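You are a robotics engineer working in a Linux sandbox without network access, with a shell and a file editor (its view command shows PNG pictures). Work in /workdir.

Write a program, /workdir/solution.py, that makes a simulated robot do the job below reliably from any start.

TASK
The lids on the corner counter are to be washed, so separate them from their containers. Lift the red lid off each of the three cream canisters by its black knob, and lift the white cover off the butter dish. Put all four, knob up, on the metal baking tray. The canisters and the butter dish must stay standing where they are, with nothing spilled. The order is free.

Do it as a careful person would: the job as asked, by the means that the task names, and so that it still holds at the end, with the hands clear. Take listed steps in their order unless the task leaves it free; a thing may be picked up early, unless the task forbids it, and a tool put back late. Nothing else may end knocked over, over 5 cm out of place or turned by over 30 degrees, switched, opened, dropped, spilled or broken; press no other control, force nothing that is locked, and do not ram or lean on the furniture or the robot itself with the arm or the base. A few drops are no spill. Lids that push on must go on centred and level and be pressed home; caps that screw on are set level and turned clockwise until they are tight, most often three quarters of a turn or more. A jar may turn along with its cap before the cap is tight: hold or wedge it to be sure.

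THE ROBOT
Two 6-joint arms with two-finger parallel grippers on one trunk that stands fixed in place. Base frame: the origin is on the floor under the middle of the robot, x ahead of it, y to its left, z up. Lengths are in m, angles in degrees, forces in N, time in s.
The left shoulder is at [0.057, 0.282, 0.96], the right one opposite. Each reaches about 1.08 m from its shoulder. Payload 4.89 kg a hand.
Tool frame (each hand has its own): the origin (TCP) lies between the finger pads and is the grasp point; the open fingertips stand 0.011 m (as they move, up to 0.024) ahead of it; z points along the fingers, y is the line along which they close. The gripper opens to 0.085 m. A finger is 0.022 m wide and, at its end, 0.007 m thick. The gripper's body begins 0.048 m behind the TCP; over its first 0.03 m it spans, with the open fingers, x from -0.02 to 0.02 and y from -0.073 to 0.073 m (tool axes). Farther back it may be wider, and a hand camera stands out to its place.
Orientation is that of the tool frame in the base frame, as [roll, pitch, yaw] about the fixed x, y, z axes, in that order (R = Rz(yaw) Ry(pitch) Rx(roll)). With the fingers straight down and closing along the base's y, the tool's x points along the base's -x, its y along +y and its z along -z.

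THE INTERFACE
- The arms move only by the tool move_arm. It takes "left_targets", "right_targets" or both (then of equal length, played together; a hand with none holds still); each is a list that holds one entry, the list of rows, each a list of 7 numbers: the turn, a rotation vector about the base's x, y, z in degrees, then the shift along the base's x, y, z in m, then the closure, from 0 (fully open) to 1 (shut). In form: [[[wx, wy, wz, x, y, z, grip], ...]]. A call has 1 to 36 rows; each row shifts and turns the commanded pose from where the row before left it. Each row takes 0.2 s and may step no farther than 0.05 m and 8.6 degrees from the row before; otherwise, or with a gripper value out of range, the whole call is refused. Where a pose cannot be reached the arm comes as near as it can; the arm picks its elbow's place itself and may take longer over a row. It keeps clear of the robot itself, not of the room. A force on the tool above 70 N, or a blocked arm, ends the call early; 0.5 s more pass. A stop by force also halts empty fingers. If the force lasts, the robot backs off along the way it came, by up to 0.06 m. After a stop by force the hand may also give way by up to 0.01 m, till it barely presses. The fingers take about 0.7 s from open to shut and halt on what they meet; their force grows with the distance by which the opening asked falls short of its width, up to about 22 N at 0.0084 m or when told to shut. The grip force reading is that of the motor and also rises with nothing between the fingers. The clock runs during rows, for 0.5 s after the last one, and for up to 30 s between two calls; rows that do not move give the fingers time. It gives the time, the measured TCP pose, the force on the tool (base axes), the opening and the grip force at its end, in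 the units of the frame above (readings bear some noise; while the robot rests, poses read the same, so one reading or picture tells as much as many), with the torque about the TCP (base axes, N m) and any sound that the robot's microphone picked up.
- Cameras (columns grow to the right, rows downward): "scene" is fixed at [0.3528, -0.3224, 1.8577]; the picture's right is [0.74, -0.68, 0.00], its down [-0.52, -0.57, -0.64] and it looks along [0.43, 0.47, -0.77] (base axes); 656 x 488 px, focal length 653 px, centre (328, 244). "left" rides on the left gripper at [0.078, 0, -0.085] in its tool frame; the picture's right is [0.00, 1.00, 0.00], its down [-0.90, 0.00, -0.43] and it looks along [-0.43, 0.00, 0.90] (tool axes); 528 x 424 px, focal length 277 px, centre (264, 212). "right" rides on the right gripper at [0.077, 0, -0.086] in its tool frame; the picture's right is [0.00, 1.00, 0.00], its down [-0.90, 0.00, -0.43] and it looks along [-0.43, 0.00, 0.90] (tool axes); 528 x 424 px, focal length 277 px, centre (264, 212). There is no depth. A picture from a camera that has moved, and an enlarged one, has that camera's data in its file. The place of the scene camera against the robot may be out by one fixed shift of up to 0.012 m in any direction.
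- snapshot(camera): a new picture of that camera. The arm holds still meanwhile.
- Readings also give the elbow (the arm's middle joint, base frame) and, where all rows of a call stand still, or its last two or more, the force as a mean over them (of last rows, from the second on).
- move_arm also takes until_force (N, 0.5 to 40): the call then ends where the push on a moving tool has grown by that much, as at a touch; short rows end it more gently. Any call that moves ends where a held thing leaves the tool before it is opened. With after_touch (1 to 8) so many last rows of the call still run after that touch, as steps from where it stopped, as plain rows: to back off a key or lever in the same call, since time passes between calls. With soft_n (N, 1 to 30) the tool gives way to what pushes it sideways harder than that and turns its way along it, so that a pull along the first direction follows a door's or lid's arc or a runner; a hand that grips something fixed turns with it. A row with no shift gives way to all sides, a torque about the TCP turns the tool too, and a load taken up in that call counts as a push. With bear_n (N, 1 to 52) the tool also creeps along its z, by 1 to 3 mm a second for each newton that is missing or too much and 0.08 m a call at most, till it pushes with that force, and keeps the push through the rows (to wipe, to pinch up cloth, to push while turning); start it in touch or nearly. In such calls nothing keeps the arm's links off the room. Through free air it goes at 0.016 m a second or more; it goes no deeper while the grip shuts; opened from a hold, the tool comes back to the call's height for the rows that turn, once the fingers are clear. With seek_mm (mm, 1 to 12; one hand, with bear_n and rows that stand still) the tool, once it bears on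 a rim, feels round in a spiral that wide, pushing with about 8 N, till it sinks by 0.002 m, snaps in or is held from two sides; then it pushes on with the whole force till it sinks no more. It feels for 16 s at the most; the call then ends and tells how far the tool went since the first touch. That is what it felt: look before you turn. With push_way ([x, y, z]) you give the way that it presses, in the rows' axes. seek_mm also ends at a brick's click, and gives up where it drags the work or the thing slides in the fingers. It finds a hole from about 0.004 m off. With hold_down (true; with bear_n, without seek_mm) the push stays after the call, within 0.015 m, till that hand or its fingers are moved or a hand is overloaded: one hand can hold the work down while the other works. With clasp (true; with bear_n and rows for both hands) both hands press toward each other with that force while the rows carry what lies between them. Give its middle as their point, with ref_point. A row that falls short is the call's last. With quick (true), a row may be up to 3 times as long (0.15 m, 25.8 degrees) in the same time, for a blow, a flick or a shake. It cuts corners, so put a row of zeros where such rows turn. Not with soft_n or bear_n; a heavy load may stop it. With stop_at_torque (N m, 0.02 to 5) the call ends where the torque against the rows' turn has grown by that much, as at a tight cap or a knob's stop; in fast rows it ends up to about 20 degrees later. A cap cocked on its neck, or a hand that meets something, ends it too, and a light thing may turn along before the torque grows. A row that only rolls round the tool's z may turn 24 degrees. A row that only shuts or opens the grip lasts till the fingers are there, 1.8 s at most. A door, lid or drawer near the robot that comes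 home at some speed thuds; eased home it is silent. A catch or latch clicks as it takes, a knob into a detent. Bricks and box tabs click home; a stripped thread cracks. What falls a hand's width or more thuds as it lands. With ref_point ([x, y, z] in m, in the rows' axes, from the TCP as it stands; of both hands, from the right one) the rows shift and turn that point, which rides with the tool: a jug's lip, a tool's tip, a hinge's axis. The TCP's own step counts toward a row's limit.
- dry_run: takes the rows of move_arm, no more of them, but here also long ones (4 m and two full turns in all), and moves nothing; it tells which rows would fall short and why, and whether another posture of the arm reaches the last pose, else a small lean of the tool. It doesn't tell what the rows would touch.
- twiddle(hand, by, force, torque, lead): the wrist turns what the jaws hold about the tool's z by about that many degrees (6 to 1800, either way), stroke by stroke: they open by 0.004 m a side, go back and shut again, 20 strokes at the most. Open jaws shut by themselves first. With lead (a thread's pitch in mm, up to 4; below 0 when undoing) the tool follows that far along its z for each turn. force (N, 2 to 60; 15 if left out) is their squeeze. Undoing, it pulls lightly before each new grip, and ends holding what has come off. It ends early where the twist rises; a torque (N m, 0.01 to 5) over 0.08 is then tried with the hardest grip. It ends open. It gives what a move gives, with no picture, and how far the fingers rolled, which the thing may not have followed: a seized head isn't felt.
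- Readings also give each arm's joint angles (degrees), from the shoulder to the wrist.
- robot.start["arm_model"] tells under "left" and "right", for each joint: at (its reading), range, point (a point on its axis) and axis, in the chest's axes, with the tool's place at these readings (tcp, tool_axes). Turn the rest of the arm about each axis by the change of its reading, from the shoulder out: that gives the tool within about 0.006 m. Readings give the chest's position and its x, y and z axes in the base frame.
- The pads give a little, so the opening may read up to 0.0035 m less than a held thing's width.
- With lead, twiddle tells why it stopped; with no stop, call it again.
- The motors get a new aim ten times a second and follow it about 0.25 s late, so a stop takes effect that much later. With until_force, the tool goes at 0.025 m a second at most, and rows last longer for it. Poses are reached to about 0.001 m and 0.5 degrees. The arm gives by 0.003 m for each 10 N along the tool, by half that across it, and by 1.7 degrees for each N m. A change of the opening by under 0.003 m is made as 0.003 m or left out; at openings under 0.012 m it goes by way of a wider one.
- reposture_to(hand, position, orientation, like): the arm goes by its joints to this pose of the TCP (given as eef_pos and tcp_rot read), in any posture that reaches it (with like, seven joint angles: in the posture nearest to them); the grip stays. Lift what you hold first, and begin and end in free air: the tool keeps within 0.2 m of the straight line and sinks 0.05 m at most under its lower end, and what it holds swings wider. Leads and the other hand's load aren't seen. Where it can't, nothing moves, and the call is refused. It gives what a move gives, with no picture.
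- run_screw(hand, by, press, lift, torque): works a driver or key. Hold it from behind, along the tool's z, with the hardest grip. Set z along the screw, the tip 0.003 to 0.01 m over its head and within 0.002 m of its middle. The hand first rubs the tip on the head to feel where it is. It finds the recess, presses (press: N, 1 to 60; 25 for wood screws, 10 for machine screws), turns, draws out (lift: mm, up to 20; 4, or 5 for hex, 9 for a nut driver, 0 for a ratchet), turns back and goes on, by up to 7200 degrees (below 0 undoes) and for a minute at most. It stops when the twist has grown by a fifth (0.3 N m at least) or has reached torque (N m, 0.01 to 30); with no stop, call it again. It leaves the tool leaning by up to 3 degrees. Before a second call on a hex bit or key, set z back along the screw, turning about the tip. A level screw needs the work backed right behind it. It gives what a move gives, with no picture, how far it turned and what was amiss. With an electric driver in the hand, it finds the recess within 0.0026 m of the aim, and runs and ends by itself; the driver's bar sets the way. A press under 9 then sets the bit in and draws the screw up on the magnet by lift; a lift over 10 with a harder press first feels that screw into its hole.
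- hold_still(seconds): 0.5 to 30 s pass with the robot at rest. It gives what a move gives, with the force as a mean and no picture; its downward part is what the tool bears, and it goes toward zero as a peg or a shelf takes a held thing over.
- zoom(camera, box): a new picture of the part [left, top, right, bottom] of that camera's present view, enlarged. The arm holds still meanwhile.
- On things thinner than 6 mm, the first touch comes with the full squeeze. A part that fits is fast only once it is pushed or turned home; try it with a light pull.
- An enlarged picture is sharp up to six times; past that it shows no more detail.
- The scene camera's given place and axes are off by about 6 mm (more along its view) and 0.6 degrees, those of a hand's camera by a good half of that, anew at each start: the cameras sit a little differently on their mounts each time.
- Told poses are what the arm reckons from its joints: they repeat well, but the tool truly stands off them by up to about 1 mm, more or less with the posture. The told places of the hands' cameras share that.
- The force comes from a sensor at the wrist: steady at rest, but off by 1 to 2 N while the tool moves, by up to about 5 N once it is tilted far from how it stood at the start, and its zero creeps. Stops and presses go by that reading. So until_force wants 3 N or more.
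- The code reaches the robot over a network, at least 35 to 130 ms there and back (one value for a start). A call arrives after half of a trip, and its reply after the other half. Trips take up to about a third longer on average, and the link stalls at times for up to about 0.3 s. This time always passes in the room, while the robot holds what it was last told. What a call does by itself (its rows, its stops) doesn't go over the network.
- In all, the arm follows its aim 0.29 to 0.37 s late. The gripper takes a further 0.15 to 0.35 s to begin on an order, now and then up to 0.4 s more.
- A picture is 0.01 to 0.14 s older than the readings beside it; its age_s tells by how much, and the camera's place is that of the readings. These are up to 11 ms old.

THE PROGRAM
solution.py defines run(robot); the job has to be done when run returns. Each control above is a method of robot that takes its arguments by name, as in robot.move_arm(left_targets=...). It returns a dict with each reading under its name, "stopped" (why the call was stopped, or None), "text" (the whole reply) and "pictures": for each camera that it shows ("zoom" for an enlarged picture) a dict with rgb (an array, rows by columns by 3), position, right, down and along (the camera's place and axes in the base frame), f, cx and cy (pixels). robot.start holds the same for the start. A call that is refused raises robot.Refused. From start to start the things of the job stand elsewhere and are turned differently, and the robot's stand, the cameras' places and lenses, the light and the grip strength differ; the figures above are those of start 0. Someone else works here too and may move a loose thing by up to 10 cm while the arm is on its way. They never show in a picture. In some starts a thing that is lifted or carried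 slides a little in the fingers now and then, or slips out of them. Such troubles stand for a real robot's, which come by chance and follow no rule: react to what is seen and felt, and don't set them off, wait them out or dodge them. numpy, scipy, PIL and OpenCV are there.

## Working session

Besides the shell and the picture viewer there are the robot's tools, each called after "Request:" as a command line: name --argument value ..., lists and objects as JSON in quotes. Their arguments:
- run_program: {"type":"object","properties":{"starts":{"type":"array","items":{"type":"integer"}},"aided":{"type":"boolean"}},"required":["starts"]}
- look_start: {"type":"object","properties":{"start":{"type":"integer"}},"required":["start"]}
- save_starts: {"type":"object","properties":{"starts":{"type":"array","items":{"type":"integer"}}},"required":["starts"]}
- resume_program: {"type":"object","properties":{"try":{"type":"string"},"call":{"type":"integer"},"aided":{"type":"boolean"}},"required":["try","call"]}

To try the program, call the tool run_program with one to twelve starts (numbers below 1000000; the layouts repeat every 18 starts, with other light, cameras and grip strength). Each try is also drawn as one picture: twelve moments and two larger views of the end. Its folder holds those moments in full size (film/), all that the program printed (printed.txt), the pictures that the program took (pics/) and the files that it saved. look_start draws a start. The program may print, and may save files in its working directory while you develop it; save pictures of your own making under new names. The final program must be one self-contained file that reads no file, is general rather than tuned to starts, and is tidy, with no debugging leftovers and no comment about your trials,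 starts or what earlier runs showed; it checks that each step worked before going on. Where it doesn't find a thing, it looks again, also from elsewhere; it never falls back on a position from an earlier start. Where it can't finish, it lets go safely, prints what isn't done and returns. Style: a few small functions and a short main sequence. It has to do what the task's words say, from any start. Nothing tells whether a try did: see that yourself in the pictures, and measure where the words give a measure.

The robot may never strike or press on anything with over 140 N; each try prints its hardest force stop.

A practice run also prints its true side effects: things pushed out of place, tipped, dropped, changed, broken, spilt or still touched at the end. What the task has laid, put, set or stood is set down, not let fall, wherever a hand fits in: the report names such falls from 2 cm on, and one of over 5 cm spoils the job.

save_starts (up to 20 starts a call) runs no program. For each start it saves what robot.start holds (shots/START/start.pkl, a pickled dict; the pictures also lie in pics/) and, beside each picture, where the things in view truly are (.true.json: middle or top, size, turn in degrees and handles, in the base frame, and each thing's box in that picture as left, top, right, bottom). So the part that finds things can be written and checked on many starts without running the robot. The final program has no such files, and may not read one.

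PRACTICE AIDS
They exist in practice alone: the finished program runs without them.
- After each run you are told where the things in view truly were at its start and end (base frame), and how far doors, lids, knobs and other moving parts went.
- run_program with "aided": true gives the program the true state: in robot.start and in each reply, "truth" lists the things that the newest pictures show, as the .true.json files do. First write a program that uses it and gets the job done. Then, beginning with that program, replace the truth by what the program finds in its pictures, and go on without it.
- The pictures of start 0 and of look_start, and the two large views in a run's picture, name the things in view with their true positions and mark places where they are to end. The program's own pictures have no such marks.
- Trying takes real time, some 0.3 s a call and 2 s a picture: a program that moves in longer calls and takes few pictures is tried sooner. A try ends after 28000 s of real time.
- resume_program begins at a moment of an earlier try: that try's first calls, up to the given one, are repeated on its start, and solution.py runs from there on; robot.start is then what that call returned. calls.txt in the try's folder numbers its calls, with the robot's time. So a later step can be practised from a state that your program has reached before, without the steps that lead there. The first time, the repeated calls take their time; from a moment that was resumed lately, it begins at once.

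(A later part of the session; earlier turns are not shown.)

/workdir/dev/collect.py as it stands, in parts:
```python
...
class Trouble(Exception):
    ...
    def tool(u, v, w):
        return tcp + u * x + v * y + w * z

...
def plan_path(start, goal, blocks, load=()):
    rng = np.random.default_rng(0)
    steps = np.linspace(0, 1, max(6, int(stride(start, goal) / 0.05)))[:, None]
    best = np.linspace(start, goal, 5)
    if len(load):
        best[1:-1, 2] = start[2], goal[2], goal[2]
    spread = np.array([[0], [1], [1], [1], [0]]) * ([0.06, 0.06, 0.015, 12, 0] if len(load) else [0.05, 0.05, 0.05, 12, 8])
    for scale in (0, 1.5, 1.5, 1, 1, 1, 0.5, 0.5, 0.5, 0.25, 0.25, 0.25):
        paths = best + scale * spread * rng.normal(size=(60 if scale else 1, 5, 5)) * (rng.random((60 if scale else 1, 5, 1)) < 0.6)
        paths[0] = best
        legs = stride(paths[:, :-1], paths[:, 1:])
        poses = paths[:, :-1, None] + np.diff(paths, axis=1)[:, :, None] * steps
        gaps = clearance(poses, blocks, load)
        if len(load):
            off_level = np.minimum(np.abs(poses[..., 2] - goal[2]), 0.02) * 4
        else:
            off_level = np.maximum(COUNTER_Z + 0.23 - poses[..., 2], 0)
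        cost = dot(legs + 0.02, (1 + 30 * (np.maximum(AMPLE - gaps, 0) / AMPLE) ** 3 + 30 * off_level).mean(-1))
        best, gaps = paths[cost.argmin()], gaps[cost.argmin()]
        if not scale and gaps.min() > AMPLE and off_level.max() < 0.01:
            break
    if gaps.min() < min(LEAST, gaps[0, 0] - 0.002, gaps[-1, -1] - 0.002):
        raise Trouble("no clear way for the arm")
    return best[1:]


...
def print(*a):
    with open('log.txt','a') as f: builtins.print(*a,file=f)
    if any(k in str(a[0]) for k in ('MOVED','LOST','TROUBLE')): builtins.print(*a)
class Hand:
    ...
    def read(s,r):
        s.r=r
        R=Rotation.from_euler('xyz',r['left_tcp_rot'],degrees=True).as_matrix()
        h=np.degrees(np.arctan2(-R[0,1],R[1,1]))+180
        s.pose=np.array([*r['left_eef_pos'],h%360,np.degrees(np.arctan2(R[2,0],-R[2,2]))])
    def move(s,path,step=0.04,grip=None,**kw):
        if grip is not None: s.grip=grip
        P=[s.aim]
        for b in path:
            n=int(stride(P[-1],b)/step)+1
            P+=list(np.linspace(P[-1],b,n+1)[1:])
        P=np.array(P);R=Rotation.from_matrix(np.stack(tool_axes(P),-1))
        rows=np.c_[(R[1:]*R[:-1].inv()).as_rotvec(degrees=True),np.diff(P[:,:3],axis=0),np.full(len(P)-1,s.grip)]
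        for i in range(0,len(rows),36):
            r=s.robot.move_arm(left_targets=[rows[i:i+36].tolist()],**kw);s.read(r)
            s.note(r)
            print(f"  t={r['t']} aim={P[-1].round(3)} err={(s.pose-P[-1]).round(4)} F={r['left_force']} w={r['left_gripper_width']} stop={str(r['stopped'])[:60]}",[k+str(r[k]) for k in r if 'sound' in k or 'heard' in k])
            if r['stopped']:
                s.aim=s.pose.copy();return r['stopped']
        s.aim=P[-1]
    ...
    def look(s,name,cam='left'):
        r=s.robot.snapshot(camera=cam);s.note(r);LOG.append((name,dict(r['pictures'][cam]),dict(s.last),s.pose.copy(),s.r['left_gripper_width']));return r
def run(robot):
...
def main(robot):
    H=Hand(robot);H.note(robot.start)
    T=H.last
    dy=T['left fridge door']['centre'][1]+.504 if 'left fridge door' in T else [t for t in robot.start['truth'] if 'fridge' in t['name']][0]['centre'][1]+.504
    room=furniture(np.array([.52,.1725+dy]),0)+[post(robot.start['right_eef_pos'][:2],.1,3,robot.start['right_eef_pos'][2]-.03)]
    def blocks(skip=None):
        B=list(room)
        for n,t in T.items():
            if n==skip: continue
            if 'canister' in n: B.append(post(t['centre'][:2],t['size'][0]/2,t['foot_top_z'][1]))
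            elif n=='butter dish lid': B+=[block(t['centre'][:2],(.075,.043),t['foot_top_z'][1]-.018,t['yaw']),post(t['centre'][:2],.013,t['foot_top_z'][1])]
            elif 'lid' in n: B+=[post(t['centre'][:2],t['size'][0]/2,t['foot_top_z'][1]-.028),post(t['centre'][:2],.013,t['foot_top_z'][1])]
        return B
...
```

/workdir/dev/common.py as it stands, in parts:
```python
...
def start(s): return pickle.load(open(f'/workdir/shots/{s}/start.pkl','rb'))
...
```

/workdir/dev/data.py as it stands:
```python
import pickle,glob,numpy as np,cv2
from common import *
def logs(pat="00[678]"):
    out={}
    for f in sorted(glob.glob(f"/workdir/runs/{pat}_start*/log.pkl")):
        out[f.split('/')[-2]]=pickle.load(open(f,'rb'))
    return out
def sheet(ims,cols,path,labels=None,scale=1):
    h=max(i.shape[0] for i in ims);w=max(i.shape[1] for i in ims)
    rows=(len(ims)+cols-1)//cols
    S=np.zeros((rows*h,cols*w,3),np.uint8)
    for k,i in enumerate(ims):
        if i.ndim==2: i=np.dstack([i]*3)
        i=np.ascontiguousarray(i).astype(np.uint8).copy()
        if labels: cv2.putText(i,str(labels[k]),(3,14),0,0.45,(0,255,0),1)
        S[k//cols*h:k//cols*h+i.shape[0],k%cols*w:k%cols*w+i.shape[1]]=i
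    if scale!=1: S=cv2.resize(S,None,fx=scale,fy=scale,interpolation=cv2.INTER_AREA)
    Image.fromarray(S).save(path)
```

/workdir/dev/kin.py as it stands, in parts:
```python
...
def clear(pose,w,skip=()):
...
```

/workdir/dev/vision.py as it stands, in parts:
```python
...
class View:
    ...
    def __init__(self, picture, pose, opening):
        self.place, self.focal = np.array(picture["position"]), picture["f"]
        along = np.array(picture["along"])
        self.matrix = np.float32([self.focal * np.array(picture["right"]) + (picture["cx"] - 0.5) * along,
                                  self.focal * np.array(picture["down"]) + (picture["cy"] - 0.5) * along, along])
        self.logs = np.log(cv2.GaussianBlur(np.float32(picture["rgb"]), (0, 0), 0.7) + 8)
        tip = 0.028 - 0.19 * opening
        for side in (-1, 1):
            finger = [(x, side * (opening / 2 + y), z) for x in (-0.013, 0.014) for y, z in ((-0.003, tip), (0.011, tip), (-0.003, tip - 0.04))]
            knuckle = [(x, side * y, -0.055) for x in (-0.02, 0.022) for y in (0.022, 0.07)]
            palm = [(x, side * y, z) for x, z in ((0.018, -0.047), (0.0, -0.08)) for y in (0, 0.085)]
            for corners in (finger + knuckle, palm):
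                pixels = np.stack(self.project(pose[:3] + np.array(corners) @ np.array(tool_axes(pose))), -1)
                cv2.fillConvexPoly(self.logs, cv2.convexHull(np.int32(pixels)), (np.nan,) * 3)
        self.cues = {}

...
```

```bash
cd /workdir && cat > dev/final.py <<'E'
"""Puts the three red canister lids and the white butter cover on the baking tray, knob up.

The left arm does the work and its camera does the seeing; the right arm stays where it is.
A pose of the hand is [x, y, z, heading, tilt]: the camera is on the heading's side, and the
tilt swings the fingers from straight down toward it.
A lie of a thing is [x, y, z, yaw, lean along x, lean along y, extra radius], taken at its
knob, or else at its top.
"""
import copy
import itertools
from dataclasses import dataclass, field

import cv2
import numpy as np
from scipy.spatial.transform import Rotation

UP = np.array([0.0, 0.0, 1.0])
COUNTER_Z, COUNTER_HALF = 0.91, np.array([0.312, 0.461])
TRAY_HALF, TRAY_WALL = np.array([0.195, 0.135]), 0.018
TRAY_FLOOR, TRAY_RIM = COUNTER_Z + 0.004, COUNTER_Z + 0.018
CARRY_Z = TRAY_RIM + 0.018
ARM_BASE = np.array([0.06, 0.42, 0.96])
UPPER_ARM, FOREARM, WRIST_SIDE, WRIST_LINK, TOOL_LENGTH = 0.425, 0.392, 0.134, 0.1, 0.242
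AMPLE, LEAST = 0.04, 0.004
OPEN, AJAR, SHUT = 0.0, 0.35, 1.0
STANDOFF = 0.08
ROUNDS = 12

# Hand poses for looking: first in the base frame, then from the middle of the counter.
OVERVIEWS = [(0.53, 0.18, 1.36, 180, 0), (0.48, 0.28, 1.36, 180, 0), (0.56, 0.12, 1.33, 180, 0)]
VIEWPOINTS = [(-0.31, 0.0, 1.36, 180, 0), (-0.2, 0.26, 1.31, 190, -6), (-0.2, -0.13, 1.32, 162, -10),
              (-0.12, -0.21, 1.23, 300, 35), (-0.18, 0.0, 1.22, 240, 10), (-0.12, 0.24, 1.22, 45, 40),
              (-0.15, 0.0, 1.16, 180, -10)]
USUAL_VIEWS = 4

# Places on the tray, along and across it: three for the red lids, the last for the cover.
SPOTS = np.array([(0.02, 0.055), (-0.108, 0.053), (0.105, -0.045), (-0.075, -0.06)])

# Weights on log red, green and blue that set a thing off from what lies around it.
RED, PALE, BRIGHT, DARK, WOOD = (5, -10, 5), (-3, 0, 5), (0, 3, 4), (-4, 0, 0), (3, 0, -3)


class Trouble(Exception):
    """A step did not work or cannot be done safely."""


# Geometry


def dot(a, b):
    return (a * b).sum(-1)


def spin(degrees):
    c, s = np.cos(np.radians(degrees)), np.sin(np.radians(degrees))
    return np.array([[c, -s], [s, c]])


def grid(*ranges):
    return np.stack(np.meshgrid(*ranges, indexing="ij"), -1).reshape(-1, len(ranges)).astype(float)


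def tool_axes(poses):
    """The tool's x, y and z axes, as rows."""
    heading, tilt = np.radians(poses[..., 3]), np.radians(poses[..., 4:5])
    ahead = np.stack([np.cos(heading), np.sin(heading), 0 * heading], -1)
    x = ahead * np.cos(tilt) + UP * np.sin(tilt)
    z = ahead * np.sin(tilt) - UP * np.cos(tilt)
    return np.stack([x, np.cross(z, x), z], -2)


def lie_axes(lies):
    """A thing's own x, y and z axes, as rows."""
    lean = Rotation.from_rotvec(np.stack([-lies[..., 5], lies[..., 4], 0 * lies[..., 4]], -1))
    return (lean * Rotation.from_rotvec(np.radians(lies[..., 3:4]) * UP)).as_matrix().swapaxes(-1, -2)


def shifted(poses, by):
    poses = np.array(poses, float)
    poses[..., :3] += by
    return poses


def backed_off(poses, distance=STANDOFF):
    return shifted(poses, -distance * tool_axes(poses)[..., 2, :])


def stride(a, b):
    """How far two poses are apart, with a degree counted as 5 mm."""
    d = b - a
    return np.maximum(np.linalg.norm(d[..., :3], axis=-1), 0.005 * np.linalg.norm(d[..., 3:], axis=-1))


# Keeping clear


def block(xy, half, top, yaw=0.0, rounding=0.0, bottom=0.0):
    """An upright box with rounded corners that the arm must not touch."""
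    return [*xy, *spin(yaw)[:, 0], *np.subtract(half, rounding), rounding, bottom, top]


def post(xy, radius, top, bottom=0.0):
    return block(xy, (radius, radius), top, rounding=radius, bottom=bottom)


def distance_to(blocks, points):
    """From each point to the nearest block; below zero inside one."""
    def outside(a, b):
        return np.hypot(np.maximum(a, 0), np.maximum(b, 0)) + np.minimum(np.maximum(a, b), 0)

    x, y, z = np.ascontiguousarray(np.moveaxis(points, -1, 0), np.float32)
    nearest = np.ones_like(x)
    for cx, cy, c, s, hx, hy, rounding, bottom, top in np.float32(blocks):
        flat = outside(np.abs((x - cx) * c + (y - cy) * s) - hx, np.abs((y - cy) * c - (x - cx) * s) - hy)
        nearest = np.minimum(nearest, outside(flat - rounding, np.maximum(bottom - z, z - top)))
    return nearest


def arm_links(poses):
    """The arm's links as (start, end, radius, number of balls), and how far it is from its limits."""
    x, y, z = np.moveaxis(tool_axes(poses), -2, 0)
    wrist = poses[..., :3] - TOOL_LENGTH * z
    dx, dy, _ = np.moveaxis(wrist - ARM_BASE, -1, 0)
    pan = np.arctan2(dy, dx) + np.arcsin(np.minimum(WRIST_SIDE / np.hypot(dx, dy), 1))
    out = np.stack([np.cos(pan), np.sin(pan), 0 * pan], -1)
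    side = np.cross(UP, out)
    link = np.cross(z, side)
    link /= np.linalg.norm(link, axis=-1, keepdims=True) + 1e-9
    knee = wrist - WRIST_LINK * link
    reach, rise = dot(knee - ARM_BASE, out), dot(knee - ARM_BASE, UP)
    span = np.hypot(reach, rise)
    bend = np.arccos(np.clip((span**2 + UPPER_ARM**2 - FOREARM**2) / (2 * span * UPPER_ARM), -1, 1))
    lean = (np.arctan2(reach, rise) - bend)[..., None]
    elbow = ARM_BASE + UPPER_ARM * (out * np.sin(lean) + UP * np.cos(lean))
    roll = np.degrees(np.abs(np.arctan2(dot(y, link), -dot(x, link))))
    slack = np.minimum.reduce([1.5 * (UPPER_ARM + FOREARM - span), span - 0.25, 0.006 * (171 - roll),
                               0.3 * (0.9 - np.abs(dot(z, side))), 0.004 * (175 - np.abs(poses[..., 3] - 180))])
    return [(elbow - 0.147 * side, elbow - 0.027 * side, 0.058, 3), (elbow, knee + 0.127 * side, 0.04, 9),
            (knee + 0.147 * side, knee, 0.042, 5), (knee - 0.02 * link, wrist, 0.042, 4),
            (wrist - 0.02 * z, wrist + 0.14 * z, 0.042, 5)], slack


# Balls (x, y, z, radius) in the tool frame: knuckles, camera and its backside; open fingers.
PALM = np.array([(0, -0.045, -0.065, 0.025), (0, 0, -0.065, 0.025), (0, 0.045, -0.065, 0.025),
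                 (0.045, 0, -0.11, 0.028), (0.085, 0, -0.095, 0.028),
                 (-0.04, -0.015, -0.11, 0.025), (-0.04, 0.015, -0.11, 0.025)])
FINGERS = grid([0], [-0.042, 0.042], [-0.025, 0.005], [0.014])


def clearance(poses, blocks, balls=PALM):
    """The least gap between the blocks and the arm with these balls on its tool."""
    links, slack = arm_links(poses)
    centres = [np.linspace(start, end, count, axis=-2) for start, end, _, count in links]
    centres.append(poses[..., None, :3] + balls[:, :3] @ tool_axes(poses))
    radii = np.concatenate([[radius] * count for _, _, radius, count in links] + [balls[:, 3]])
    return np.minimum((distance_to(blocks, np.concatenate(centres, -2)) - radii).min(-1), slack)


def best_path(paths, spread, gaps_of, toll_of):
    """Improves on these paths by chance changes of their middle poses, and returns the cheapest."""
    rng = np.random.default_rng(0)
    shares = np.linspace(0, 1, max(7, int(stride(paths[0, 0], paths[0, -1]) / 0.05)))[:, None]
    for scale in np.geomspace(1.5, 0.15, 16):
        poses = paths[:, :-1, None] + np.diff(paths, axis=1)[:, :, None] * shares
        gaps = gaps_of(poses)
        toll = 1 + toll_of(poses) + 30 * np.maximum(1 - gaps / AMPLE, 0) ** 3
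        pick = dot(stride(paths[:, :-1], paths[:, 1:]) + 0.02, toll.mean(-1)).argmin()
        best, gaps = paths[pick], gaps[pick]
        if toll[pick].max() < 1.01:
            break
        paths = np.repeat(best[None], 60, 0)
        paths[1:, 1:-1] += scale * np.array(spread) * rng.normal(size=(59, 3, 5)) * (rng.random((59, 3, 1)) < 0.6)
    if gaps.min() < min(LEAST, gaps[0, 0] - 0.002):
        raise Trouble("no clear way for the arm")
    return best[1:]


def free_path(start, goal, blocks):
    """A way for the empty hand, high above the things where it can be."""
    return best_path(np.linspace(start, goal, 5)[None], (0.05, 0.05, 0.05, 12, 8),
                     lambda poses: clearance(poses, blocks, np.vstack([PALM, FINGERS])),
                     lambda poses: 30 * np.maximum(COUNTER_Z + 0.23 - poses[..., 2], 0))


def carry_path(start, goal, blocks, load, counter):
    """A way for a held lid: off its container, down at once, then low and well over the counter."""
    def gaps_of(poses):
        return np.minimum(clearance(poses, blocks), 2 * distance_to(blocks, poses[..., None, :3] + load @ tool_axes(poses)).min(-1))

    def toll_of(poses):
        inland = (poses[..., :2] - counter[:2]) @ spin(counter[3])[:, 0] + COUNTER_HALF[0]
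        return 200 * np.minimum(np.abs(poses[..., 2] - goal[2]), 0.025) + 100 * np.maximum(0.09 - inland, 0)

    paths = np.repeat(np.linspace(start, goal, 5)[None], 25, 0)
    paths[1:, 1:3] = [[shifted(start, [*spin(way) @ (0.13, 0), 0])] for way in range(0, 360, 15)]
    paths[:, 2, 2] = goal[2]
    paths[:, 3] = (paths[:, 2] + goal) / 2
    return best_path(paths, (0.04, 0.04, 0.008, 12, 0), gaps_of, toll_of)


# Seeing


class View:
    """A picture with its camera, in which parts can be left out as unknown."""

    def __init__(self, picture, camera_shift):
        right, down, along = (np.array(picture[axis]) for axis in ("right", "down", "along"))
        self.place, self.focal = picture["position"] + camera_shift, picture["f"]
        self.matrix = np.float32([self.focal * right + (picture["cx"] - 0.5) * along,
                                  self.focal * down + (picture["cy"] - 0.5) * along, along])
        self.logs = np.log(cv2.GaussianBlur(np.float32(picture["rgb"]), (0, 0), 0.7) + 8)
        self.cues = {}

    def project(self, points):
        u, v, depth = np.moveaxis(np.float32(points - self.place) @ self.matrix.T, -1, 0)
        return u / np.maximum(depth, 0.01), v / np.maximum(depth, 0.01)

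    def sample(self, cue, points):
        if cue not in self.cues:
            self.cues[cue] = self.logs @ np.float32(cue)
        return cv2.remap(self.cues[cue], *self.project(points), cv2.INTER_LINEAR, borderValue=np.nan)

    def without(self, *bodies):
        """This view less what these convex bodies, given by their corners, cover."""
        view = copy.copy(self)
        view.logs, view.cues = self.logs.copy(), {}
        for corners in bodies:
            cv2.fillConvexPoly(view.logs, cv2.convexHull(np.int32(self.project(corners)).T.copy()), (np.nan,) * 3)
        return view


@dataclass
class Prism:
    """A part of a thing: a rounded rectangle that rises from low to high, known by a colour cue."""
    half: tuple
    rounding: float
    low: float
    high: float
    cue: tuple
    samples: int
    taper: float = 0.0
    middle: tuple = (0.0, 0.0)

    def outline(self, lies, axes, growth=0.0):
        """Points round it at the level of each lie, and the way out at each."""
        angles = np.linspace(0, 2 * np.pi, self.samples, endpoint=False) + 0.05
        ways = np.stack([np.cos(angles), np.sin(angles)], -1)
        rim = ways / np.abs(ways).max(1, keepdims=True) * self.half
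        core = np.clip(rim, np.subtract(self.rounding, self.half), np.subtract(self.half, self.rounding))
        outward = (rim - core) / np.linalg.norm(rim - core, axis=1, keepdims=True) @ axes[..., :2, :]
        points = lies[..., None, :3] + (core + self.middle) @ axes[..., :2, :]
        return points + (self.rounding + growth) * outward, outward


def match(views, shape, lies, reach=0.0):
    """For each part of a shape and each lie: how clearly its silhouette shows, from -1 to 1."""
    axes, scores = lie_axes(lies), []
    upward = axes[:, None, 2]
    for part in shape:
        points, outward = part.outline(lies, axes, lies[:, 6, None, None] * (part is shape[0]))
        total, count = 0, 0.3 * part.samples
        for view in views:
            sight = view.place - points
            near_side = dot(sight, outward)[..., None] > 0
            edge = points + np.where(near_side, part.low * upward, part.high * upward - part.taper * outward)
            pixel = np.linalg.norm(sight[:, :1], axis=-1, keepdims=True) / view.focal
            across = outward * np.maximum(reach, 1.2 * pixel)
            step = view.sample(part.cue, edge - across) - view.sample(part.cue, edge + across)
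            total, count = total + np.nansum(step / np.sqrt(1 + step**2), 1), count + np.isfinite(step).sum(1)
        scores.append(total / count)
    return np.array(scores)


def refine(views, shape, lie, spread, reach):
    """The lie near the given one that fits best, and the scores of its parts."""
    rng = np.random.default_rng(0)
    middle, root = np.zeros(7), np.eye(7)
    for turn in range(14):
        draws = middle + rng.normal(size=(240, 7)) @ root
        scores = match(views, shape, lie + draws * spread, reach * 0.7**turn).mean(0) - 0.002 * dot(draws, draws)
        best = draws[np.argsort(-scores)[:24]]
        middle, root = best.mean(0), np.linalg.cholesky(0.7 * np.cov(best.T) + 0.3 * root.T @ root).T
    lie = lie + middle * spread
    return lie, match(views, shape, lie[None])[:, 0]


def search(views, shape, lies, spread, reach, seeds=3):
    """Like refine, but from the most promising of many rough lies."""
    lies = np.pad(lies, ((0, 0), (0, 7 - lies.shape[1])))
    batches = np.array_split(lies, len(lies) // 1000 + 1)
    scores = np.concatenate([match(views, shape[:1], batch, reach)[0] for batch in batches])
    fits = []
    for _ in range(seeds):
        seed = lies[scores.argmax()]
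        scores[np.linalg.norm(lies[:, :3] - seed[:3], axis=1) < 2.5 * reach] = -1
        fits.append(refine(views, shape, seed, spread, reach / 2))
    return max(fits, key=lambda fit: fit[1].mean())


# The things


@dataclass(eq=False)
class Kind:
    """A sort of lid. Heights are from the middle of its knob."""
    name: str
    count: int
    shape: list
    foot: float
    shoulder: float
    finger_room: float
    knob_width: float
    knob_levels: np.ndarray
    yaws: np.ndarray
    spread: tuple
    least_scores: tuple


RED_LID = Kind("red lid", 3, [Prism((0.0533, 0.0533), 0.0533, -0.031, -0.0277, RED, 32),
                              Prism((0.0124, 0.0124), 0.0124, -0.006, 0.0035, DARK, 20)],
               foot=-0.038, shoulder=-0.022, finger_room=0.018, knob_width=0.027,
               knob_levels=COUNTER_Z + np.arange(0.042, 0.2, 0.017), yaws=np.zeros(1),
               spread=(0.006, 0.006, 0.008, 0, 0.07, 0.07, 0.004), least_scores=(0.55, 0.45))
COVER = Kind("white cover", 1, [Prism((0.0752, 0.0423), 0.022, -0.0657, -0.0237, BRIGHT, 48, taper=0.0026),
                                Prism((0.0113, 0.0113), 0.0113, -0.0017, 0.0033, BRIGHT, 20)],
             foot=-0.07, shoulder=-0.014, finger_room=0.011, knob_width=0.023,
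             knob_levels=COUNTER_Z + np.array([0.077]), yaws=np.arange(0, 180, 15),
             spread=(0.006, 0.006, 0.004, 6, 0.07, 0.07, 0), least_scores=(0.5, 0.4))
TRAY = [Prism(TRAY_HALF, 0.022, -0.003, -0.001, PALE, 100)]
COUNTER = [Prism(COUNTER_HALF, 0.005, -0.003, 0, WOOD, 160)]
LAMP_FOOT = [Prism((0.083, 0.105), 0.08, 0.003, 0.028, DARK, 60)]
FINGER_FACES = [Prism((0.0172, 0.0027), 0.001, 0, 0, (0, 0, 4), 32, middle=(0.0085, y)) for y in (-0.0472, 0.0472)]


@dataclass(eq=False)
class Lid:
    kind: Kind
    lie: np.ndarray

    def ring(self, level, margin=0.0):
        """Its outline at this height from the knob."""
        axes = lie_axes(self.lie)
        return self.kind.shape[0].outline(self.lie, axes, self.lie[6] + margin)[0] + level * axes[2]

    def blocks(self):
        """Its body, with whatever it lies on, and its knob."""
        body, knob = self.kind.shape
        top = self.ring(self.kind.shoulder)[:, 2].max()
        return [block(self.ring(body.low)[:, :2].mean(0), np.add(body.half, self.lie[6]), top, self.lie[3], body.rounding + self.lie[6]),
                post(self.lie[:2], knob.rounding, self.lie[2] + 0.006)]


@dataclass
class Scene:
    counter: np.ndarray
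    furniture: list
    tray: np.ndarray = None
    lids: list = field(default_factory=list)
    open_canisters: list = field(default_factory=list)

    def blocks(self, but=None):
        canisters = [post(lie[:2], RED_LID.shape[0].rounding + lie[6], lie[2]) for lie in self.open_canisters]
        return self.furniture + canisters + [part for lid in self.lids if lid is not but for part in lid.blocks()]

    def over_counter(self, step, margin, levels, yaws):
        """Rough lies all over the counter."""
        lies = grid(*(np.arange(margin - half, half - margin, step) for half in COUNTER_HALF), levels, yaws)
        lies[:, :2] = self.counter[:2] + lies[:, :2] @ spin(self.counter[3]).T
        return lies

    def missing(self):
        counts = {kind: kind.count - sum(lid.kind is kind for lid in self.lids) for kind in (RED_LID, COVER)}
        return [kind.name for kind, count in counts.items() for _ in range(count)] + ["tray"] * (self.tray is None)


def furniture(counter, lamp):
    """Counter top, walls, fridge, wall cupboard and bottles from the counter's middle; the lamp from its foot."""
    def box(origin, x0, x1, y0, y1, bottom, top, rounding=0.0):
        middle = origin[:2] + spin(counter[3]) @ ((x0 + x1) / 2, (y0 + y1) / 2)
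        return block(middle, ((x1 - x0) / 2, (y1 - y0) / 2), top, counter[3], rounding, bottom)

    return [box(counter, -0.318, 0.4, -0.5, 0.5, 0, TRAY_RIM), box(counter, -2, 1, 0.452, 1, 0, 3),
            box(counter, 0.305, 1, -1, 1, 0, 3), box(counter, -0.458, 1, -1.5, -0.462, 0, 3),
            box(counter, -0.038, 1, -0.5, 0.5, 1.385, 3), box(counter, 0.015, 0.3, 0.255, 0.46, 0, 1.12),
            box(lamp, -0.085, 0.005, -0.222, 0.313, 1.217, 1.28), box(lamp, -0.087, 0.087, -0.107, 0.107, 0, 0.96, 0.07),
            box(lamp, -0.03, 0.08, -0.055, 0.055, 0, 1.25, 0.055)]


# The hand


class Hand:
    """The left hand: where it is, where it was told to be, and how its camera is off its mount."""

    def __init__(self, robot):
        self.robot, self.grip, self.camera_shift = robot, OPEN, np.zeros(3)
        self.read(robot.start)
        self.aim = self.pose

    def read(self, reply):
        turn = Rotation.from_euler("xyz", reply["left_tcp_rot"], degrees=True).as_matrix()
        heading, tilt = np.degrees([np.arctan2(-turn[0, 1], turn[1, 1]), np.arctan2(turn[2, 0], -turn[2, 2])])
        self.pose = np.array([*reply["left_eef_pos"], heading + 180, tilt])
        self.opening = reply["left_gripper_width"]

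    def move(self, path, step=0.04, **options):
        """Goes through these poses, and tells why if it was stopped on the way."""
        poses = [self.aim]
        for goal in path:
            poses += list(np.linspace(poses[-1], goal, int(stride(poses[-1], goal) / step) + 2)[1:])
        poses = np.array(poses)
        turns = Rotation.from_matrix(tool_axes(poses).swapaxes(1, 2))
        rows = np.column_stack([(turns[1:] * turns[:-1].inv()).as_rotvec(degrees=True),
                                np.diff(poses[:, :3], axis=0), np.full(len(poses) - 1, self.grip)])
        for first in range(0, len(rows), 36):
            reply = self.robot.move_arm(left_targets=[rows[first:first + 36].tolist()], **options)
            self.read(reply)
            self.aim = self.pose if reply["stopped"] else poses[min(first + 36, len(rows))]
            if reply["stopped"]:
                return reply["stopped"]
        return None

    def follow(self, path, step=0.04):
        stopped = self.move(path, step)
        if stopped or stride(self.pose, self.aim) > 0.015:
            self.aim = self.pose
            raise Trouble(stopped or "the hand did not get where it was sent")

    def go(self, goal, blocks):
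        self.grip = OPEN
        self.follow(free_path(self.aim, np.array(goal, float), blocks))

    def set_grip(self, grip):
        self.grip = grip
        self.move([self.aim])

    def picture(self):
        return self.robot.snapshot(camera="left")["pictures"]["left"]

    def view(self, picture):
        """That picture, taken here with open fingers, less the hand itself."""
        axes, bodies = tool_axes(self.pose), [grid([0.018, -0.02], [-0.085, 0.085], [-0.047, -0.07])]
        for side in (-1, 1):
            finger = grid([-0.013, 0.014], [0.04 * side, 0.053 * side], [0.012, -0.028])
            bodies.append(np.vstack([finger, grid([-0.02, 0.022], [0.022 * side, 0.07 * side], [-0.055])]))
        return View(picture, self.camera_shift @ axes).without(*(self.pose[:3] + body @ axes for body in bodies))

    def look(self):
        return self.view(self.picture())

    def calibrate(self, picture):
        """Measures the camera's place by the pale faces of the open fingers, which point down."""
        axes = tool_axes(self.pose)
        due = np.array([*self.pose[:3] + 0.0101 * axes[0], 0, -np.pi / 2, 0, 0])
        seen, scores = search([View(picture, np.zeros(3))], FINGER_FACES, due + grid(*[np.arange(-0.012, 0.013, 0.002)] * 3, *[[0]] * 4),
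                              (0.002, 0.002, 0.002, 0, 0, 0, 0), 0.002, seeds=6)
        self.camera_shift = axes @ (due - seen)[:3]
        return scores.min() > 0.45


# Finding


def find_room(hand, other_hand):
    """Calibrates the camera and finds the counter and the lamp, from high up."""
    other = post(other_hand[:2], 0.1, 3, bottom=other_hand[2] - 0.03)
    for pose in OVERVIEWS:
        hand.go(pose, [other, block((1, 0), (0.5, 1), COUNTER_Z + 0.2)])
        picture = hand.picture()
        if not hand.calibrate(picture):
            continue
        views = [hand.view(picture)]
        lies = grid(np.arange(0.68, 1.0, 0.02), np.arange(-0.05, 0.4, 0.02), [COUNTER_Z], np.arange(-20, 21, 2.5))
        counter, scores = search(views, COUNTER, lies, (0.01, 0.01, 0, 1.5, 0, 0, 0), 0.02)
        if scores[0] > 0.25:
            scene = Scene(counter, [])
            lies = scene.over_counter(0.02, 0.1, [COUNTER_Z], [counter[3]])
            lamp, _ = search(views, LAMP_FOOT, lies, (0.01, 0.01, 0, 0, 0, 0, 0), 0.02)
            scene.furniture = furniture(counter, lamp) + [other]
            return scene
    raise Trouble("the counter was not found")


def find_things(scene, views):
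    """Finds the lids and the tray afresh, and follows the open canisters."""
    scene.lids = []
    for kind in (RED_LID, COVER):
        lies = scene.over_counter(0.012, 0.03, kind.knob_levels, kind.yaws)
        for _ in range(kind.count):
            lie, scores = search(views, kind.shape, lies, kind.spread, 0.011, seeds=12 // kind.count)
            if np.any(scores < kind.least_scores):
                break
            lid = Lid(kind, lie)
            scene.lids.append(lid)
            views = [view.without(lid.ring(kind.shape[0].high, margin=0.005)) for view in views]
    lies = scene.over_counter(0.02, 0.06, [TRAY_RIM], np.arange(0, 180, 6))
    tray, scores = search(views, TRAY, lies, (0.01, 0.01, 0, 3, 0, 0, 0), 0.02)
    scene.tray = tray if scores[0] > 0.55 else None
    for lie in scene.open_canisters:
        shape = [Prism((0.051, 0.051), 0.051, COUNTER_Z - lie[2], 0, PALE, 32)]
        lies = lie + grid(*[np.arange(-0.1, 0.101, 0.01)] * 2, *[[0]] * 5)
        seen, scores = search(views, shape, lies, (0.005, 0.005, 0, 0, 0, 0, 0), 0.01, seeds=1)
        if scores[0] > 0.45 and stride(seen, lie) > 0.012:
            lie[:] = seen


def survey(hand, scene):
    """Looks over the counter, from more places for as long as something is not found."""
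    views = []
    for number, (x, y, z, heading, tilt) in enumerate(VIEWPOINTS, 1):
        place = scene.counter[:2] + spin(scene.counter[3]) @ (x, y)
        try:
            hand.go([*place, z, heading + scene.counter[3], tilt], scene.blocks())
            views.append(hand.look())
        except Trouble as trouble:
            print(f"Left out a viewpoint: {trouble}")
        if number >= USUAL_VIEWS:
            find_things(scene, views)
            if not scene.missing():
                return


# Planning


def lies_on_tray(lid, tray, spot):
    """Whether it lies flat on the tray's floor, near its spot."""
    foot = lid.ring(lid.kind.foot)
    inside = np.abs((foot[:, :2] - tray[:2]) @ spin(tray[3])).max(0) < TRAY_HALF - 0.006
    return (inside.all() and abs(foot[:, 2].mean() - TRAY_FLOOR) < 0.012 and np.hypot(*lid.lie[4:6]) < 0.1
            and np.linalg.norm(lid.lie[:2] - spot) < 0.025)


def open_jobs(scene):
    """The lids still to be moved, each with its spot; any that is in the way on the tray comes first."""
    if scene.tray is None:
        raise Trouble("the tray was not found")
    plans = []
    for mirror, order in itertools.product(grid([1, -1], [1, -1]), itertools.permutations(range(3))):
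        spots = scene.tray[:2] + (SPOTS * mirror) @ spin(scene.tray[3]).T
        turns = [3 if lid.kind is COVER else order[number] for number, lid in enumerate(scene.lids)]
        plans.append([(lid, spots[turn]) for turn, lid in sorted(zip(turns, scene.lids))])
    plan = min(plans, key=lambda jobs: sum(np.linalg.norm(lid.lie[:2] - spot) ** 0.5 for lid, spot in jobs))
    jobs = [(lid, spot) for lid, spot in plan if not lies_on_tray(lid, scene.tray, spot)]
    return sorted(jobs, key=lambda job: np.any(np.abs((job[0].lie[:2] - scene.tray[:2]) @ spin(scene.tray[3])) > TRAY_HALF + 0.04))


def roomiest_spot(scene, lid, spot):
    """The spot, moved a little where a neighbour or the tray's wall is too close."""
    level = Lid(lid.kind, np.array([0, 0, TRAY_FLOOR, scene.tray[3], 0, 0, lid.lie[6]]))
    nudges = grid(*[np.arange(-0.016, 0.017, 0.002)] * 2, [0])
    rings = level.ring(0) + [*spot, 0] + nudges[:, None]
    neighbours = [other.blocks()[0] for other in scene.lids if other is not lid]
    floor = block(scene.tray[:2], TRAY_HALF - TRAY_WALL, 2, scene.tray[3])
    gaps = np.minimum(distance_to(neighbours, rings), -distance_to([floor], rings)).min(1)
    return spot + nudges[(np.minimum(gaps, 0.01) - 0.3 * np.linalg.norm(nudges, axis=1)).argmax(), :2]


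def plan_hold(scene, lid, spot, ways):
    """Of these headings and tilts, the roomiest: the hand's poses for taking the lid and for setting it down."""
    kind, blocks, upward = lid.kind, scene.blocks(but=lid), lie_axes(lid.lie)[2]
    takes = np.pad(ways, ((0, 0), (3, 0)))
    x, y, z = np.moveaxis(tool_axes(takes), 1, 0)
    slant = np.arctan2(x @ upward, -z @ upward)
    depth = np.clip((kind.finger_room - 0.01 * np.abs(np.sin(slant))) / np.cos(slant), 0.007, 0.018)
    takes[:, :3] = lid.lie[:3] + 0.001 * x - (0.0235 - depth)[:, None] * z

    square = (scene.tray[3] - lid.lie[3]) % 180
    turns = square + np.arange(-360, 181, 180) if kind is COVER else np.arange(-180, 181, 20)
    puts = np.zeros((len(turns), len(ways), 5))
    puts[..., 3], puts[..., 4] = ways[:, 0] + turns[:, None], np.degrees(slant)
    foot = tool_axes(takes) @ (lid.lie[:3] + kind.foot * upward - takes[:, :3])[..., None]
    puts[..., :3] = [*spot, TRAY_FLOOR] - (foot * tool_axes(puts)).sum(-2)

    gaps = np.minimum(*(np.minimum(clearance(poses, blocks), clearance(backed_off(poses), blocks)) for poses in (takes, puts)))
    bother = 1e-4 * np.abs(np.degrees(slant) - 20) + 0.03 * np.abs(y @ upward) + 2e-5 * np.abs(turns)[:, None]
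    turn, way = np.unravel_index((np.minimum(gaps, AMPLE) - bother).argmax(), gaps.shape)
    if gaps[turn, way] < LEAST:
        raise Trouble(f"no room for the hand at the {kind.name}")
    return takes[way], puts[turn, way]


def plan_carry(scene, lid, take, put):
    """The way from the lift to just above the tray."""
    foot = lid.ring(lid.kind.foot)
    lowest, highest = foot[:, 2].min(), foot[:, 2].max()
    lifted = shifted(take, max(highest + 0.024, CARRY_Z) * UP - lowest * UP)
    load = (foot - take[:3]) @ tool_axes(take).T
    above = shifted(put, (CARRY_Z - TRAY_FLOOR) * UP)
    return [lifted, *carry_path(lifted, above, scene.blocks(but=lid), load, scene.counter)]


# Doing


def look_closely(hand, lid, views):
    """Measures the lid again with one more view from here."""
    views.append(hand.look())
    lie, scores = refine(views, lid.kind.shape, lid.lie, lid.kind.spread, 0.007)
    if np.any(scores < lid.kind.least_scores):
        raise Trouble(f"the {lid.kind.name} is not where it was seen")
    lid.lie = lie


def approach(hand, scene, lid, spot):
    """Brings the open hand to just short of the knob, aiming anew after each look."""
    take, put = plan_hold(scene, lid, spot, grid(np.arange(15, 346, 5), np.arange(0, 66, 5)))
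    hand.go(backed_off(take), scene.blocks())
    views = []
    for share in (0.55, 0.35):
        look_closely(hand, lid, views)
        take, put = plan_hold(scene, lid, spot, take[None, 3:])
        hand.grip = AJAR if len(views) > 1 else OPEN
        hand.follow([backed_off(take, share * STANDOFF)], step=0.02)
    return take, put


def grasp(hand, lid, take):
    hand.move([take], step=0.005, until_force=5)
    if stride(hand.pose, take) > 0.008:
        raise Trouble(f"the fingers met something short of the {lid.kind.name}'s knob")
    hand.set_grip(SHUT)
    if abs(hand.opening - lid.kind.knob_width) > 0.005:
        raise Trouble(f"the fingers did not close on the {lid.kind.name}'s knob")


def lower(hand, level):
    """Lowers the held lid until it rests; a touch well above the due level is tried once more."""
    for force in (3, 6):
        hand.move([shifted(hand.aim, (level - 0.012 - hand.aim[2]) * UP)], step=0.003, until_force=force)
        if hand.pose[2] < level + 0.005:
            return


def transfer(hand, scene, lid, spot):
    """Takes one lid to its spot. Whatever happens, the hand ends empty and drawn back."""
    take, put = approach(hand, scene, lid, roomiest_spot(scene, lid, spot))
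    try:
        foot = lid.lie[2] + lid.kind.foot
        if foot > COUNTER_Z + 0.06:
            scene.open_canisters.append(np.array([*lid.lie[:2], foot + 0.006, 0, 0, 0, lid.lie[6]]))
        path = plan_carry(scene, lid, take, put)
        grasp(hand, lid, take)
        try:
            hand.follow(path, step=0.03)
        finally:
            if hand.opening > 0.01:
                lower(hand, put[2])
    finally:
        hand.set_grip(AJAR)
        hand.move([backed_off(hand.aim)], step=0.02)


def clear_lids(hand, scene):
    """Looks, moves one lid, and looks again, until none is left. Returns what is not done."""
    setbacks = 0
    for remaining in range(ROUNDS, -1, -1):
        survey(hand, scene)
        jobs = open_jobs(scene)
        if not jobs or not remaining:
            break
        try:
            transfer(hand, scene, *jobs[setbacks // 2 % len(jobs)])
            setbacks = 0
        except Trouble as trouble:
            print(f"Looking again: {trouble}")
            setbacks += 1
    return ([f"a {lid.kind.name} does not lie in its place on the tray" for lid, _ in jobs]
            + [f"a {name} was not found knob up" for name in scene.missing()])


def run(robot):
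    hand = Hand(robot)
    try:
        undone = clear_lids(hand, find_room(hand, robot.start["right_eef_pos"]))
    except (Trouble, robot.Refused) as trouble:
        undone = [f"not all lids are known to be on the tray, as {trouble}"]
    print("Not done: " + "; ".join(undone) if undone else "All four lids lie on the tray, knob up.")
E
cat > dev/off.py <<'E'
import sys,time;sys.path.insert(0,'/workdir/dev')
from data import *
import final as F
np.set_printoptions(suppress=True,precision=3,linewidth=220)
class Fake(F.Hand):
    def __init__(s): s.camera_shift=np.zeros(3)
    def at(s,e): s.pose=e[3];s.e=e;return s
    def go(s,*a): pass
    def picture(s): return s.e[1]
def surveys(l):
    out=[]
    for e in l:
        if e[0]=='s0': out.append([e])
        elif e[0] in('s1','s2','s3'): out[-1].append(e)
    return out
E
cd dev && cat > t9.py <<'E'
from off import *
FM=pickle.load(open('fmounts.pkl','rb'))
L={**logs('007'),**logs('008'),**logs('009')}
orig=F.search;rec=[]
def srch(*a,**k): r=orig(*a,**k);rec.append(r);return r
F.search=srch
for k,l in list(L.items())[::2]:
    rec.clear();t0=time.time();h=Fake().at(l[0]);sc=F.find_room(h,[.38,-.1,1.3]);dy=l[0][2]['coffee lid']['centre'][1]+.05
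    print(k,((h.camera_shift-FM[k])*1000).round(1),rec[0][1],(sc.counter[:2]-(.838,.181+dy))*1000,sc.counter[3].round(1),rec[1][1],(rec[2][0][:2]-(.925,.21+dy))*1000,rec[2][1],round(time.time()-t0,1))
E
python t9.py
```

```text
007_start2 [ 0.   0.  -0.1] [0.737 0.682] [-5.236 -6.299] -0.2 [0.463] [-30.668  -6.83 ] [0.352] 1.0
007_start4 [ 0.  0. -0.] [0.75  0.742] [ 1.362 -3.04 ] 0.1 [0.44] [12.408  0.94 ] [0.42] 1.0
007_start6 [ 0.  0. -0.] [0.73  0.723] [ 1.319 -2.967] 0.1 [0.405] [19.218  1.47 ] [0.421] 1.0
008_start10 [ 0.1  0.  -0. ] [0.68  0.716] [-2.096 -7.748] -1.0 [0.457] [-27.309  -7.276] [0.368] 1.0
008_start12 [-0.   0.1  0. ] [0.687 0.694] [-10.749  -3.425] -0.5 [0.418] [2.087 0.631] [0.428] 0.8
008_start14 [ 0.1  0.  -0.2] [0.739 0.74 ] [ 3.671 -7.547] 0.3 [0.439] [15.853 -2.866] [0.431] 0.7
008_start16 [ 0.   0.  -0.1] [0.727 0.722] [4.493 1.532] 0.5 [0.448] [17.865  3.22 ] [0.42] 0.7
008_start18 [ 0.2 -0.  -0.2] [0.709 0.711] [3.948 1.897] 0.1 [0.35] [13.525  3.617] [0.416] 0.7
008_start8 [-0. -0.  0.] [0.727 0.727] [-4.598 -9.281] -0.6 [0.456] [-30.303  -7.351] [0.37] 0.6
009_start19 [ 0.1 -0.  -0.1] [0.718 0.708] [-2.6    2.596] -0.3 [0.452] [10.843  5.508] [0.417] 0.6
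009_start21 [-0.  0.  0.] [0.749 0.743] [-0.053 -2.936] 0.1 [0.479] [10.751  1.973] [0.442] 0.7
009_start24 [ 0.   0.  -0.1] [0.722 0.728] [-4.677  0.936] -0.5 [0.473] [8.11  2.656] [0.43] 0.6
009_start36 [-0. -0.  0.] [0.733 0.735] [-4.166  0.317] -0.4 [0.359] [9.053 3.22 ] [0.43] 0.7
```

```bash
cd /workdir/dev && cat > t10.py <<'E'
from off import *
L={**logs('007'),**logs('008'),**logs('009')}
D=[]
for k,l in L.items():
    h=Fake().at(l[0]);sc=F.find_room(h,[.38,-.1,1.3]);dy=l[0][2]['coffee lid']['centre'][1]+.05
    D.append((sc,[h.look()],dy))
print(np.array([[*(sc.counter[:2]-(.838,.181+dy))*1000,sc.counter[3]] for sc,_,dy in D]).T.round(1))
sw=F.Prism((.005,.005),.005,.036,.04,F.RED,12,middle=(-.06,0))
for name,shape in dict(a=[F.Prism((0.083, 0.105), 0.08, 0.003, 0.028, (-4,0,2), 60)],b=[F.Prism((0.083, 0.105), 0.08, 0.0, 0.04, (-6,0,4), 60)],c=[F.Prism((0.083, 0.105), 0.08, 0.0, 0.04, (-6,0,4), 60),sw]).items():
    R=[]
    for sc,V,dy in D:
        lie,s=F.search(V,shape,sc.over_counter(0.02, 0.1, [.91], [sc.counter[3]]),(0.01, 0.01, 0, 0, 0, 0, 0), 0.02)
        R.append([*(lie[:2]-(.925,.21+dy))*1000,*s])
    R=np.array(R);print(name,R.mean(0),R.min(0),R.max(0))
E
python t10.py
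```

```text
[[ -5.2   1.6   1.4   0.8   1.3   1.7  -2.1   1.6 -10.7  -4.8   3.7   4.5   4.5  -4.2   3.9   2.8  -4.6   1.2  -2.6  -0.   -0.1  -3.2  -4.7   2.2  -4.2]
 [ -6.3  -5.   -3.   -3.8  -3.   -6.7  -7.7  -3.3  -3.4   0.4  -7.5  -3.3   1.5  -6.    1.9  -7.1  -9.3  -3.    2.6  -4.8  -2.9   3.8   0.9   0.    0.3]
 [ -0.2   0.3   0.1   0.2   0.1  -0.2  -1.   -0.3  -0.5  -0.3   0.3   0.1   0.5  -0.4   0.1   0.6  -0.6   0.3  -0.3  -0.8   0.1  -0.6  -0.5   0.1  -0.4]]
a [13.319  0.675  0.354] [ 3.494 -2.747  0.327] [20.749  5.602  0.38 ]
b [ 15.187 -11.966   0.326] [  -6.391 -318.899    0.286] [23.881  6.918  0.36 ]
c [-0.179  0.466  0.143  0.684] [-11.441  -3.427   0.063   0.62 ] [8.307 5.275 0.204 0.724]
```

```bash
cd /workdir/dev && python - <<'E'
s=open('final.py').read()
s=s.replace("LAMP_FOOT = [Prism((0.083, 0.105), 0.08, 0.003, 0.028, DARK, 60)]","""LAMP_FOOT = [Prism((0.083, 0.105), 0.08, 0.003, 0.028, DULL, 60, middle=(0.013, 0)),
             Prism((0.005, 0.005), 0.005, 0.036, 0.04, RED, 12, middle=(-0.06, 0))]""")
s=s.replace("RED, PALE, BRIGHT, DARK, WOOD = (5, -10, 5), (-3, 0, 5), (0, 3, 4), (-4, 0, 0), (3, 0, -3)","RED, PALE, BRIGHT, DARK, DULL, WOOD = (5, -10, 5), (-3, 0, 5), (0, 3, 4), (-4, 0, 0), (-4, 0, 2), (3, 0, -3)")
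open('final.py','w').write(s)
s=open('t10.py').read()
i=s.index('dict(a=');j=s.index('.items():\n    R')
open('t10.py','w').write(s[:i]+'dict(a=F.LAMP_FOOT)'+s[j:])
E
python t10.py | tail -1
cat > t11.py <<'E'
from off import *
import matplotlib
E
cat > t11.py <<'E'
from off import *
T=logs('009')['009_start24'][0][2]
def tl(t): return np.array([*t['handles'][0],t['yaw'],0,0,0 if 'butter' in t['name'] else t['size'][0]/2-.054])
for tray in ([.675,.22,.928,90,0,0,0],[.625,.231,.928,89,0,0,0]):
    c=np.array([.838,.181,.91,0,0,0,0]);sc=F.Scene(c,F.furniture(c,np.array([.925,.21]))+[F.post((.38,-.08),.1,3,1.16)],np.array(tray))
    sc.lids=[F.Lid(F.COVER if 'butter' in n else F.RED_LID,tl(T[n])) for n in ('corn lid','coffee lid','popcorn lid','butter dish lid')]
    while jobs:=F.open_jobs(sc):
        lid,spot=jobs[0];t0=time.time();sp=F.roomiest_spot(sc,lid,spot)
        take,put=F.plan_hold(sc,lid,sp,F.grid(np.arange(15, 346, 5), np.arange(0, 66, 5)));t1=time.time()
        B=sc.blocks(lid);print(lid.lie[:2],spot,sp-spot,'take',take,F.clearance(take,B).round(3),'put',put,F.clearance(put,B).round(3))
        p=F.free_path(np.array([.72,-.03,1.23,300,35]),F.backed_off(take),sc.blocks());t2=time.time()
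        foot=lid.lie[2]+lid.kind.foot
        if foot>.97: sc.open_canisters.append(np.array([*lid.lie[:2], foot + 0.006, 0, 0, 0, lid.lie[6]]))
        p=np.array(F.plan_carry(sc,lid,take,put));t3=time.time()
        P=np.concatenate([np.linspace(a,b,40) for a,b in zip(p[:-1],p[1:])]);load=(lid.ring(lid.kind.foot)-take[:3])@F.tool_axes(take).T
        d=np.linalg.norm(np.diff(P[:,:3],axis=0),axis=1);B=sc.blocks(lid)
        print('   ',p.round(3).tolist(),'\n    len %.2f high %.2f'%(d.sum(),d[P[1:,2]>p[-1,2]+.02].sum()),'arm',F.clearance(P,B).min().round(3),'load',F.distance_to(B,P[:,None,:3]+load@F.tool_axes(P)).min().round(3),'t %.1f %.1f %.1f'%(t1-t0,t2-t1,t3-t2))
        lid.lie=np.array([*sp,.914-lid.kind.foot,90,0,0,lid.lie[6]])
E
python t11.py
```

```text
a [-1.582  0.147  0.346  0.701] [-11.339  -3.652   0.311   0.658] [6.981 4.977 0.379 0.725]
[ 0.7  -0.18] [0.62 0.24] [0. 0.] take [  0.699  -0.178   1.05  290.     25.   ] 0.041 put [  0.619   0.242   0.96  290.     25.   ] 0.066
    [[0.699, -0.178, 1.074, 290.0, 25.0], [0.78, -0.116, 1.08, 308.888, 25.0], [0.807, -0.081, 0.992, 302.286, 25.0], [0.758, 0.105, 0.992, 267.137, 25.0], [0.619, 0.242, 0.992, 290.0, 25.0]] 
    len 0.59 high 0.18 arm 0.035 load 0.015 t 0.5 0.3 0.5
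[ 0.63 -0.05] [0.622 0.112] [0. 0.] take [  0.631  -0.049   1.07  225.     20.   ] 0.084 put [  0.623   0.113   0.96  225.     20.   ] 0.068
    [[0.631, -0.049, 1.094, 225.0, 20.0], [0.639, 0.068, 1.097, 231.587, 20.0], [0.636, 0.093, 0.992, 225.069, 20.0], [0.631, 0.093, 0.992, 224.333, 20.0], [0.623, 0.113, 0.992, 225.0, 20.0]] 
    len 0.25 high 0.20 arm 0.06 load 0.015 t 0.5 0.0 0.5
[0.68 0.5 ] [0.72  0.325] [0. 0.] take [ 0.679  0.499  1.08  55.    20.   ] 0.042 put [ 0.719  0.324  0.96  55.    20.   ] 0.068
    [[0.679, 0.499, 1.104, 55.0, 20.0], [0.703, 0.378, 1.101, 45.405, 20.0], [0.716, 0.354, 0.991, 53.985, 20.0], [0.716, 0.348, 0.992, 55.0, 20.0], [0.719, 0.324, 0.992, 55.0, 20.0]] 
    len 0.27 high 0.21 arm 0.042 load 0.014 t 0.4 0.3 0.5
[ 0.941 -0.1  ] [0.735 0.145] [0. 0.] take [  0.932  -0.089   0.995 310.     60.   ] 0.048 put [  0.727   0.156   0.993 306.     60.   ] 0.032
    [[0.932, -0.089, 1.025, 310.0, 60.0], [0.84, 0.002, 1.025, 310.0, 60.0], [0.84, 0.002, 1.025, 310.0, 60.0], [0.784, 0.079, 1.025, 308.0, 60.0], [0.727, 0.156, 1.025, 306.0, 60.0]] 
    len 0.32 high 0.00 arm 0.039 load 0.017 t 0.1 0.4 0.7
[ 0.7  -0.18] [0.57  0.252] [0. 0.] take [  0.699  -0.178   1.05  290.     25.   ] 0.041 put [  0.569   0.254   0.96  290.     25.   ] 0.066
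    [[0.699, -0.178, 1.074, 290.0, 25.0], [0.747, -0.085, 1.073, 302.077, 25.0], [0.795, -0.015, 0.992, 296.28, 25.0], [0.724, 0.126, 0.992, 279.962, 25.0], [0.569, 0.254, 0.992, 290.0, 25.0]] 
    len 0.58 high 0.19 arm 0.033 load 0.017 t 0.4 0.3 0.6
[ 0.63 -0.05] [0.57  0.124] [0. 0.] take [  0.631  -0.049   1.07  225.     20.   ] 0.084 put [  0.571   0.125   0.96  225.     20.   ] 0.068
    [[0.631, -0.049, 1.094, 225.0, 20.0], [0.626, 0.065, 1.092, 214.739, 20.0], [0.623, 0.101, 0.991, 224.467, 20.0], [0.619, 0.108, 0.992, 225.032, 20.0], [0.571, 0.125, 0.992, 225.0, 20.0]] 
    len 0.28 high 0.20 arm 0.063 load 0.012 t 0.6 0.0 0.7
[0.68 0.5 ] [0.672 0.335] [0. 0.] take [ 0.679  0.499  1.08  55.    20.   ] 0.042 put [ 0.671  0.334  0.96  55.    20.   ] 0.068
    [[0.679, 0.499, 1.104, 55.0, 20.0], [0.687, 0.374, 1.102, 48.181, 20.0], [0.68, 0.349, 0.991, 55.469, 20.0], [0.678, 0.346, 0.992, 54.874, 20.0], [0.671, 0.334, 0.992, 55.0, 20.0]] 
    len 0.26 high 0.22 arm 0.042 load 0.016 t 0.7 0.4 0.5
[ 0.941 -0.1  ] [0.684 0.155] [0. 0.] take [  0.931  -0.09    0.995 315.     60.   ] 0.035 put [  0.675   0.166   0.993 310.     60.   ] 0.031
    [[0.931, -0.09, 1.025, 315.0, 60.0], [0.867, -0.026, 1.025, 313.75, 60.0], [0.803, 0.038, 1.025, 312.5, 60.0], [0.739, 0.102, 1.025, 311.25, 60.0], [0.675, 0.166, 1.025, 310.0, 60.0]] 
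    len 0.36 high 0.00 arm 0.035 load 0.018 t 0.1 0.3 0.6
```

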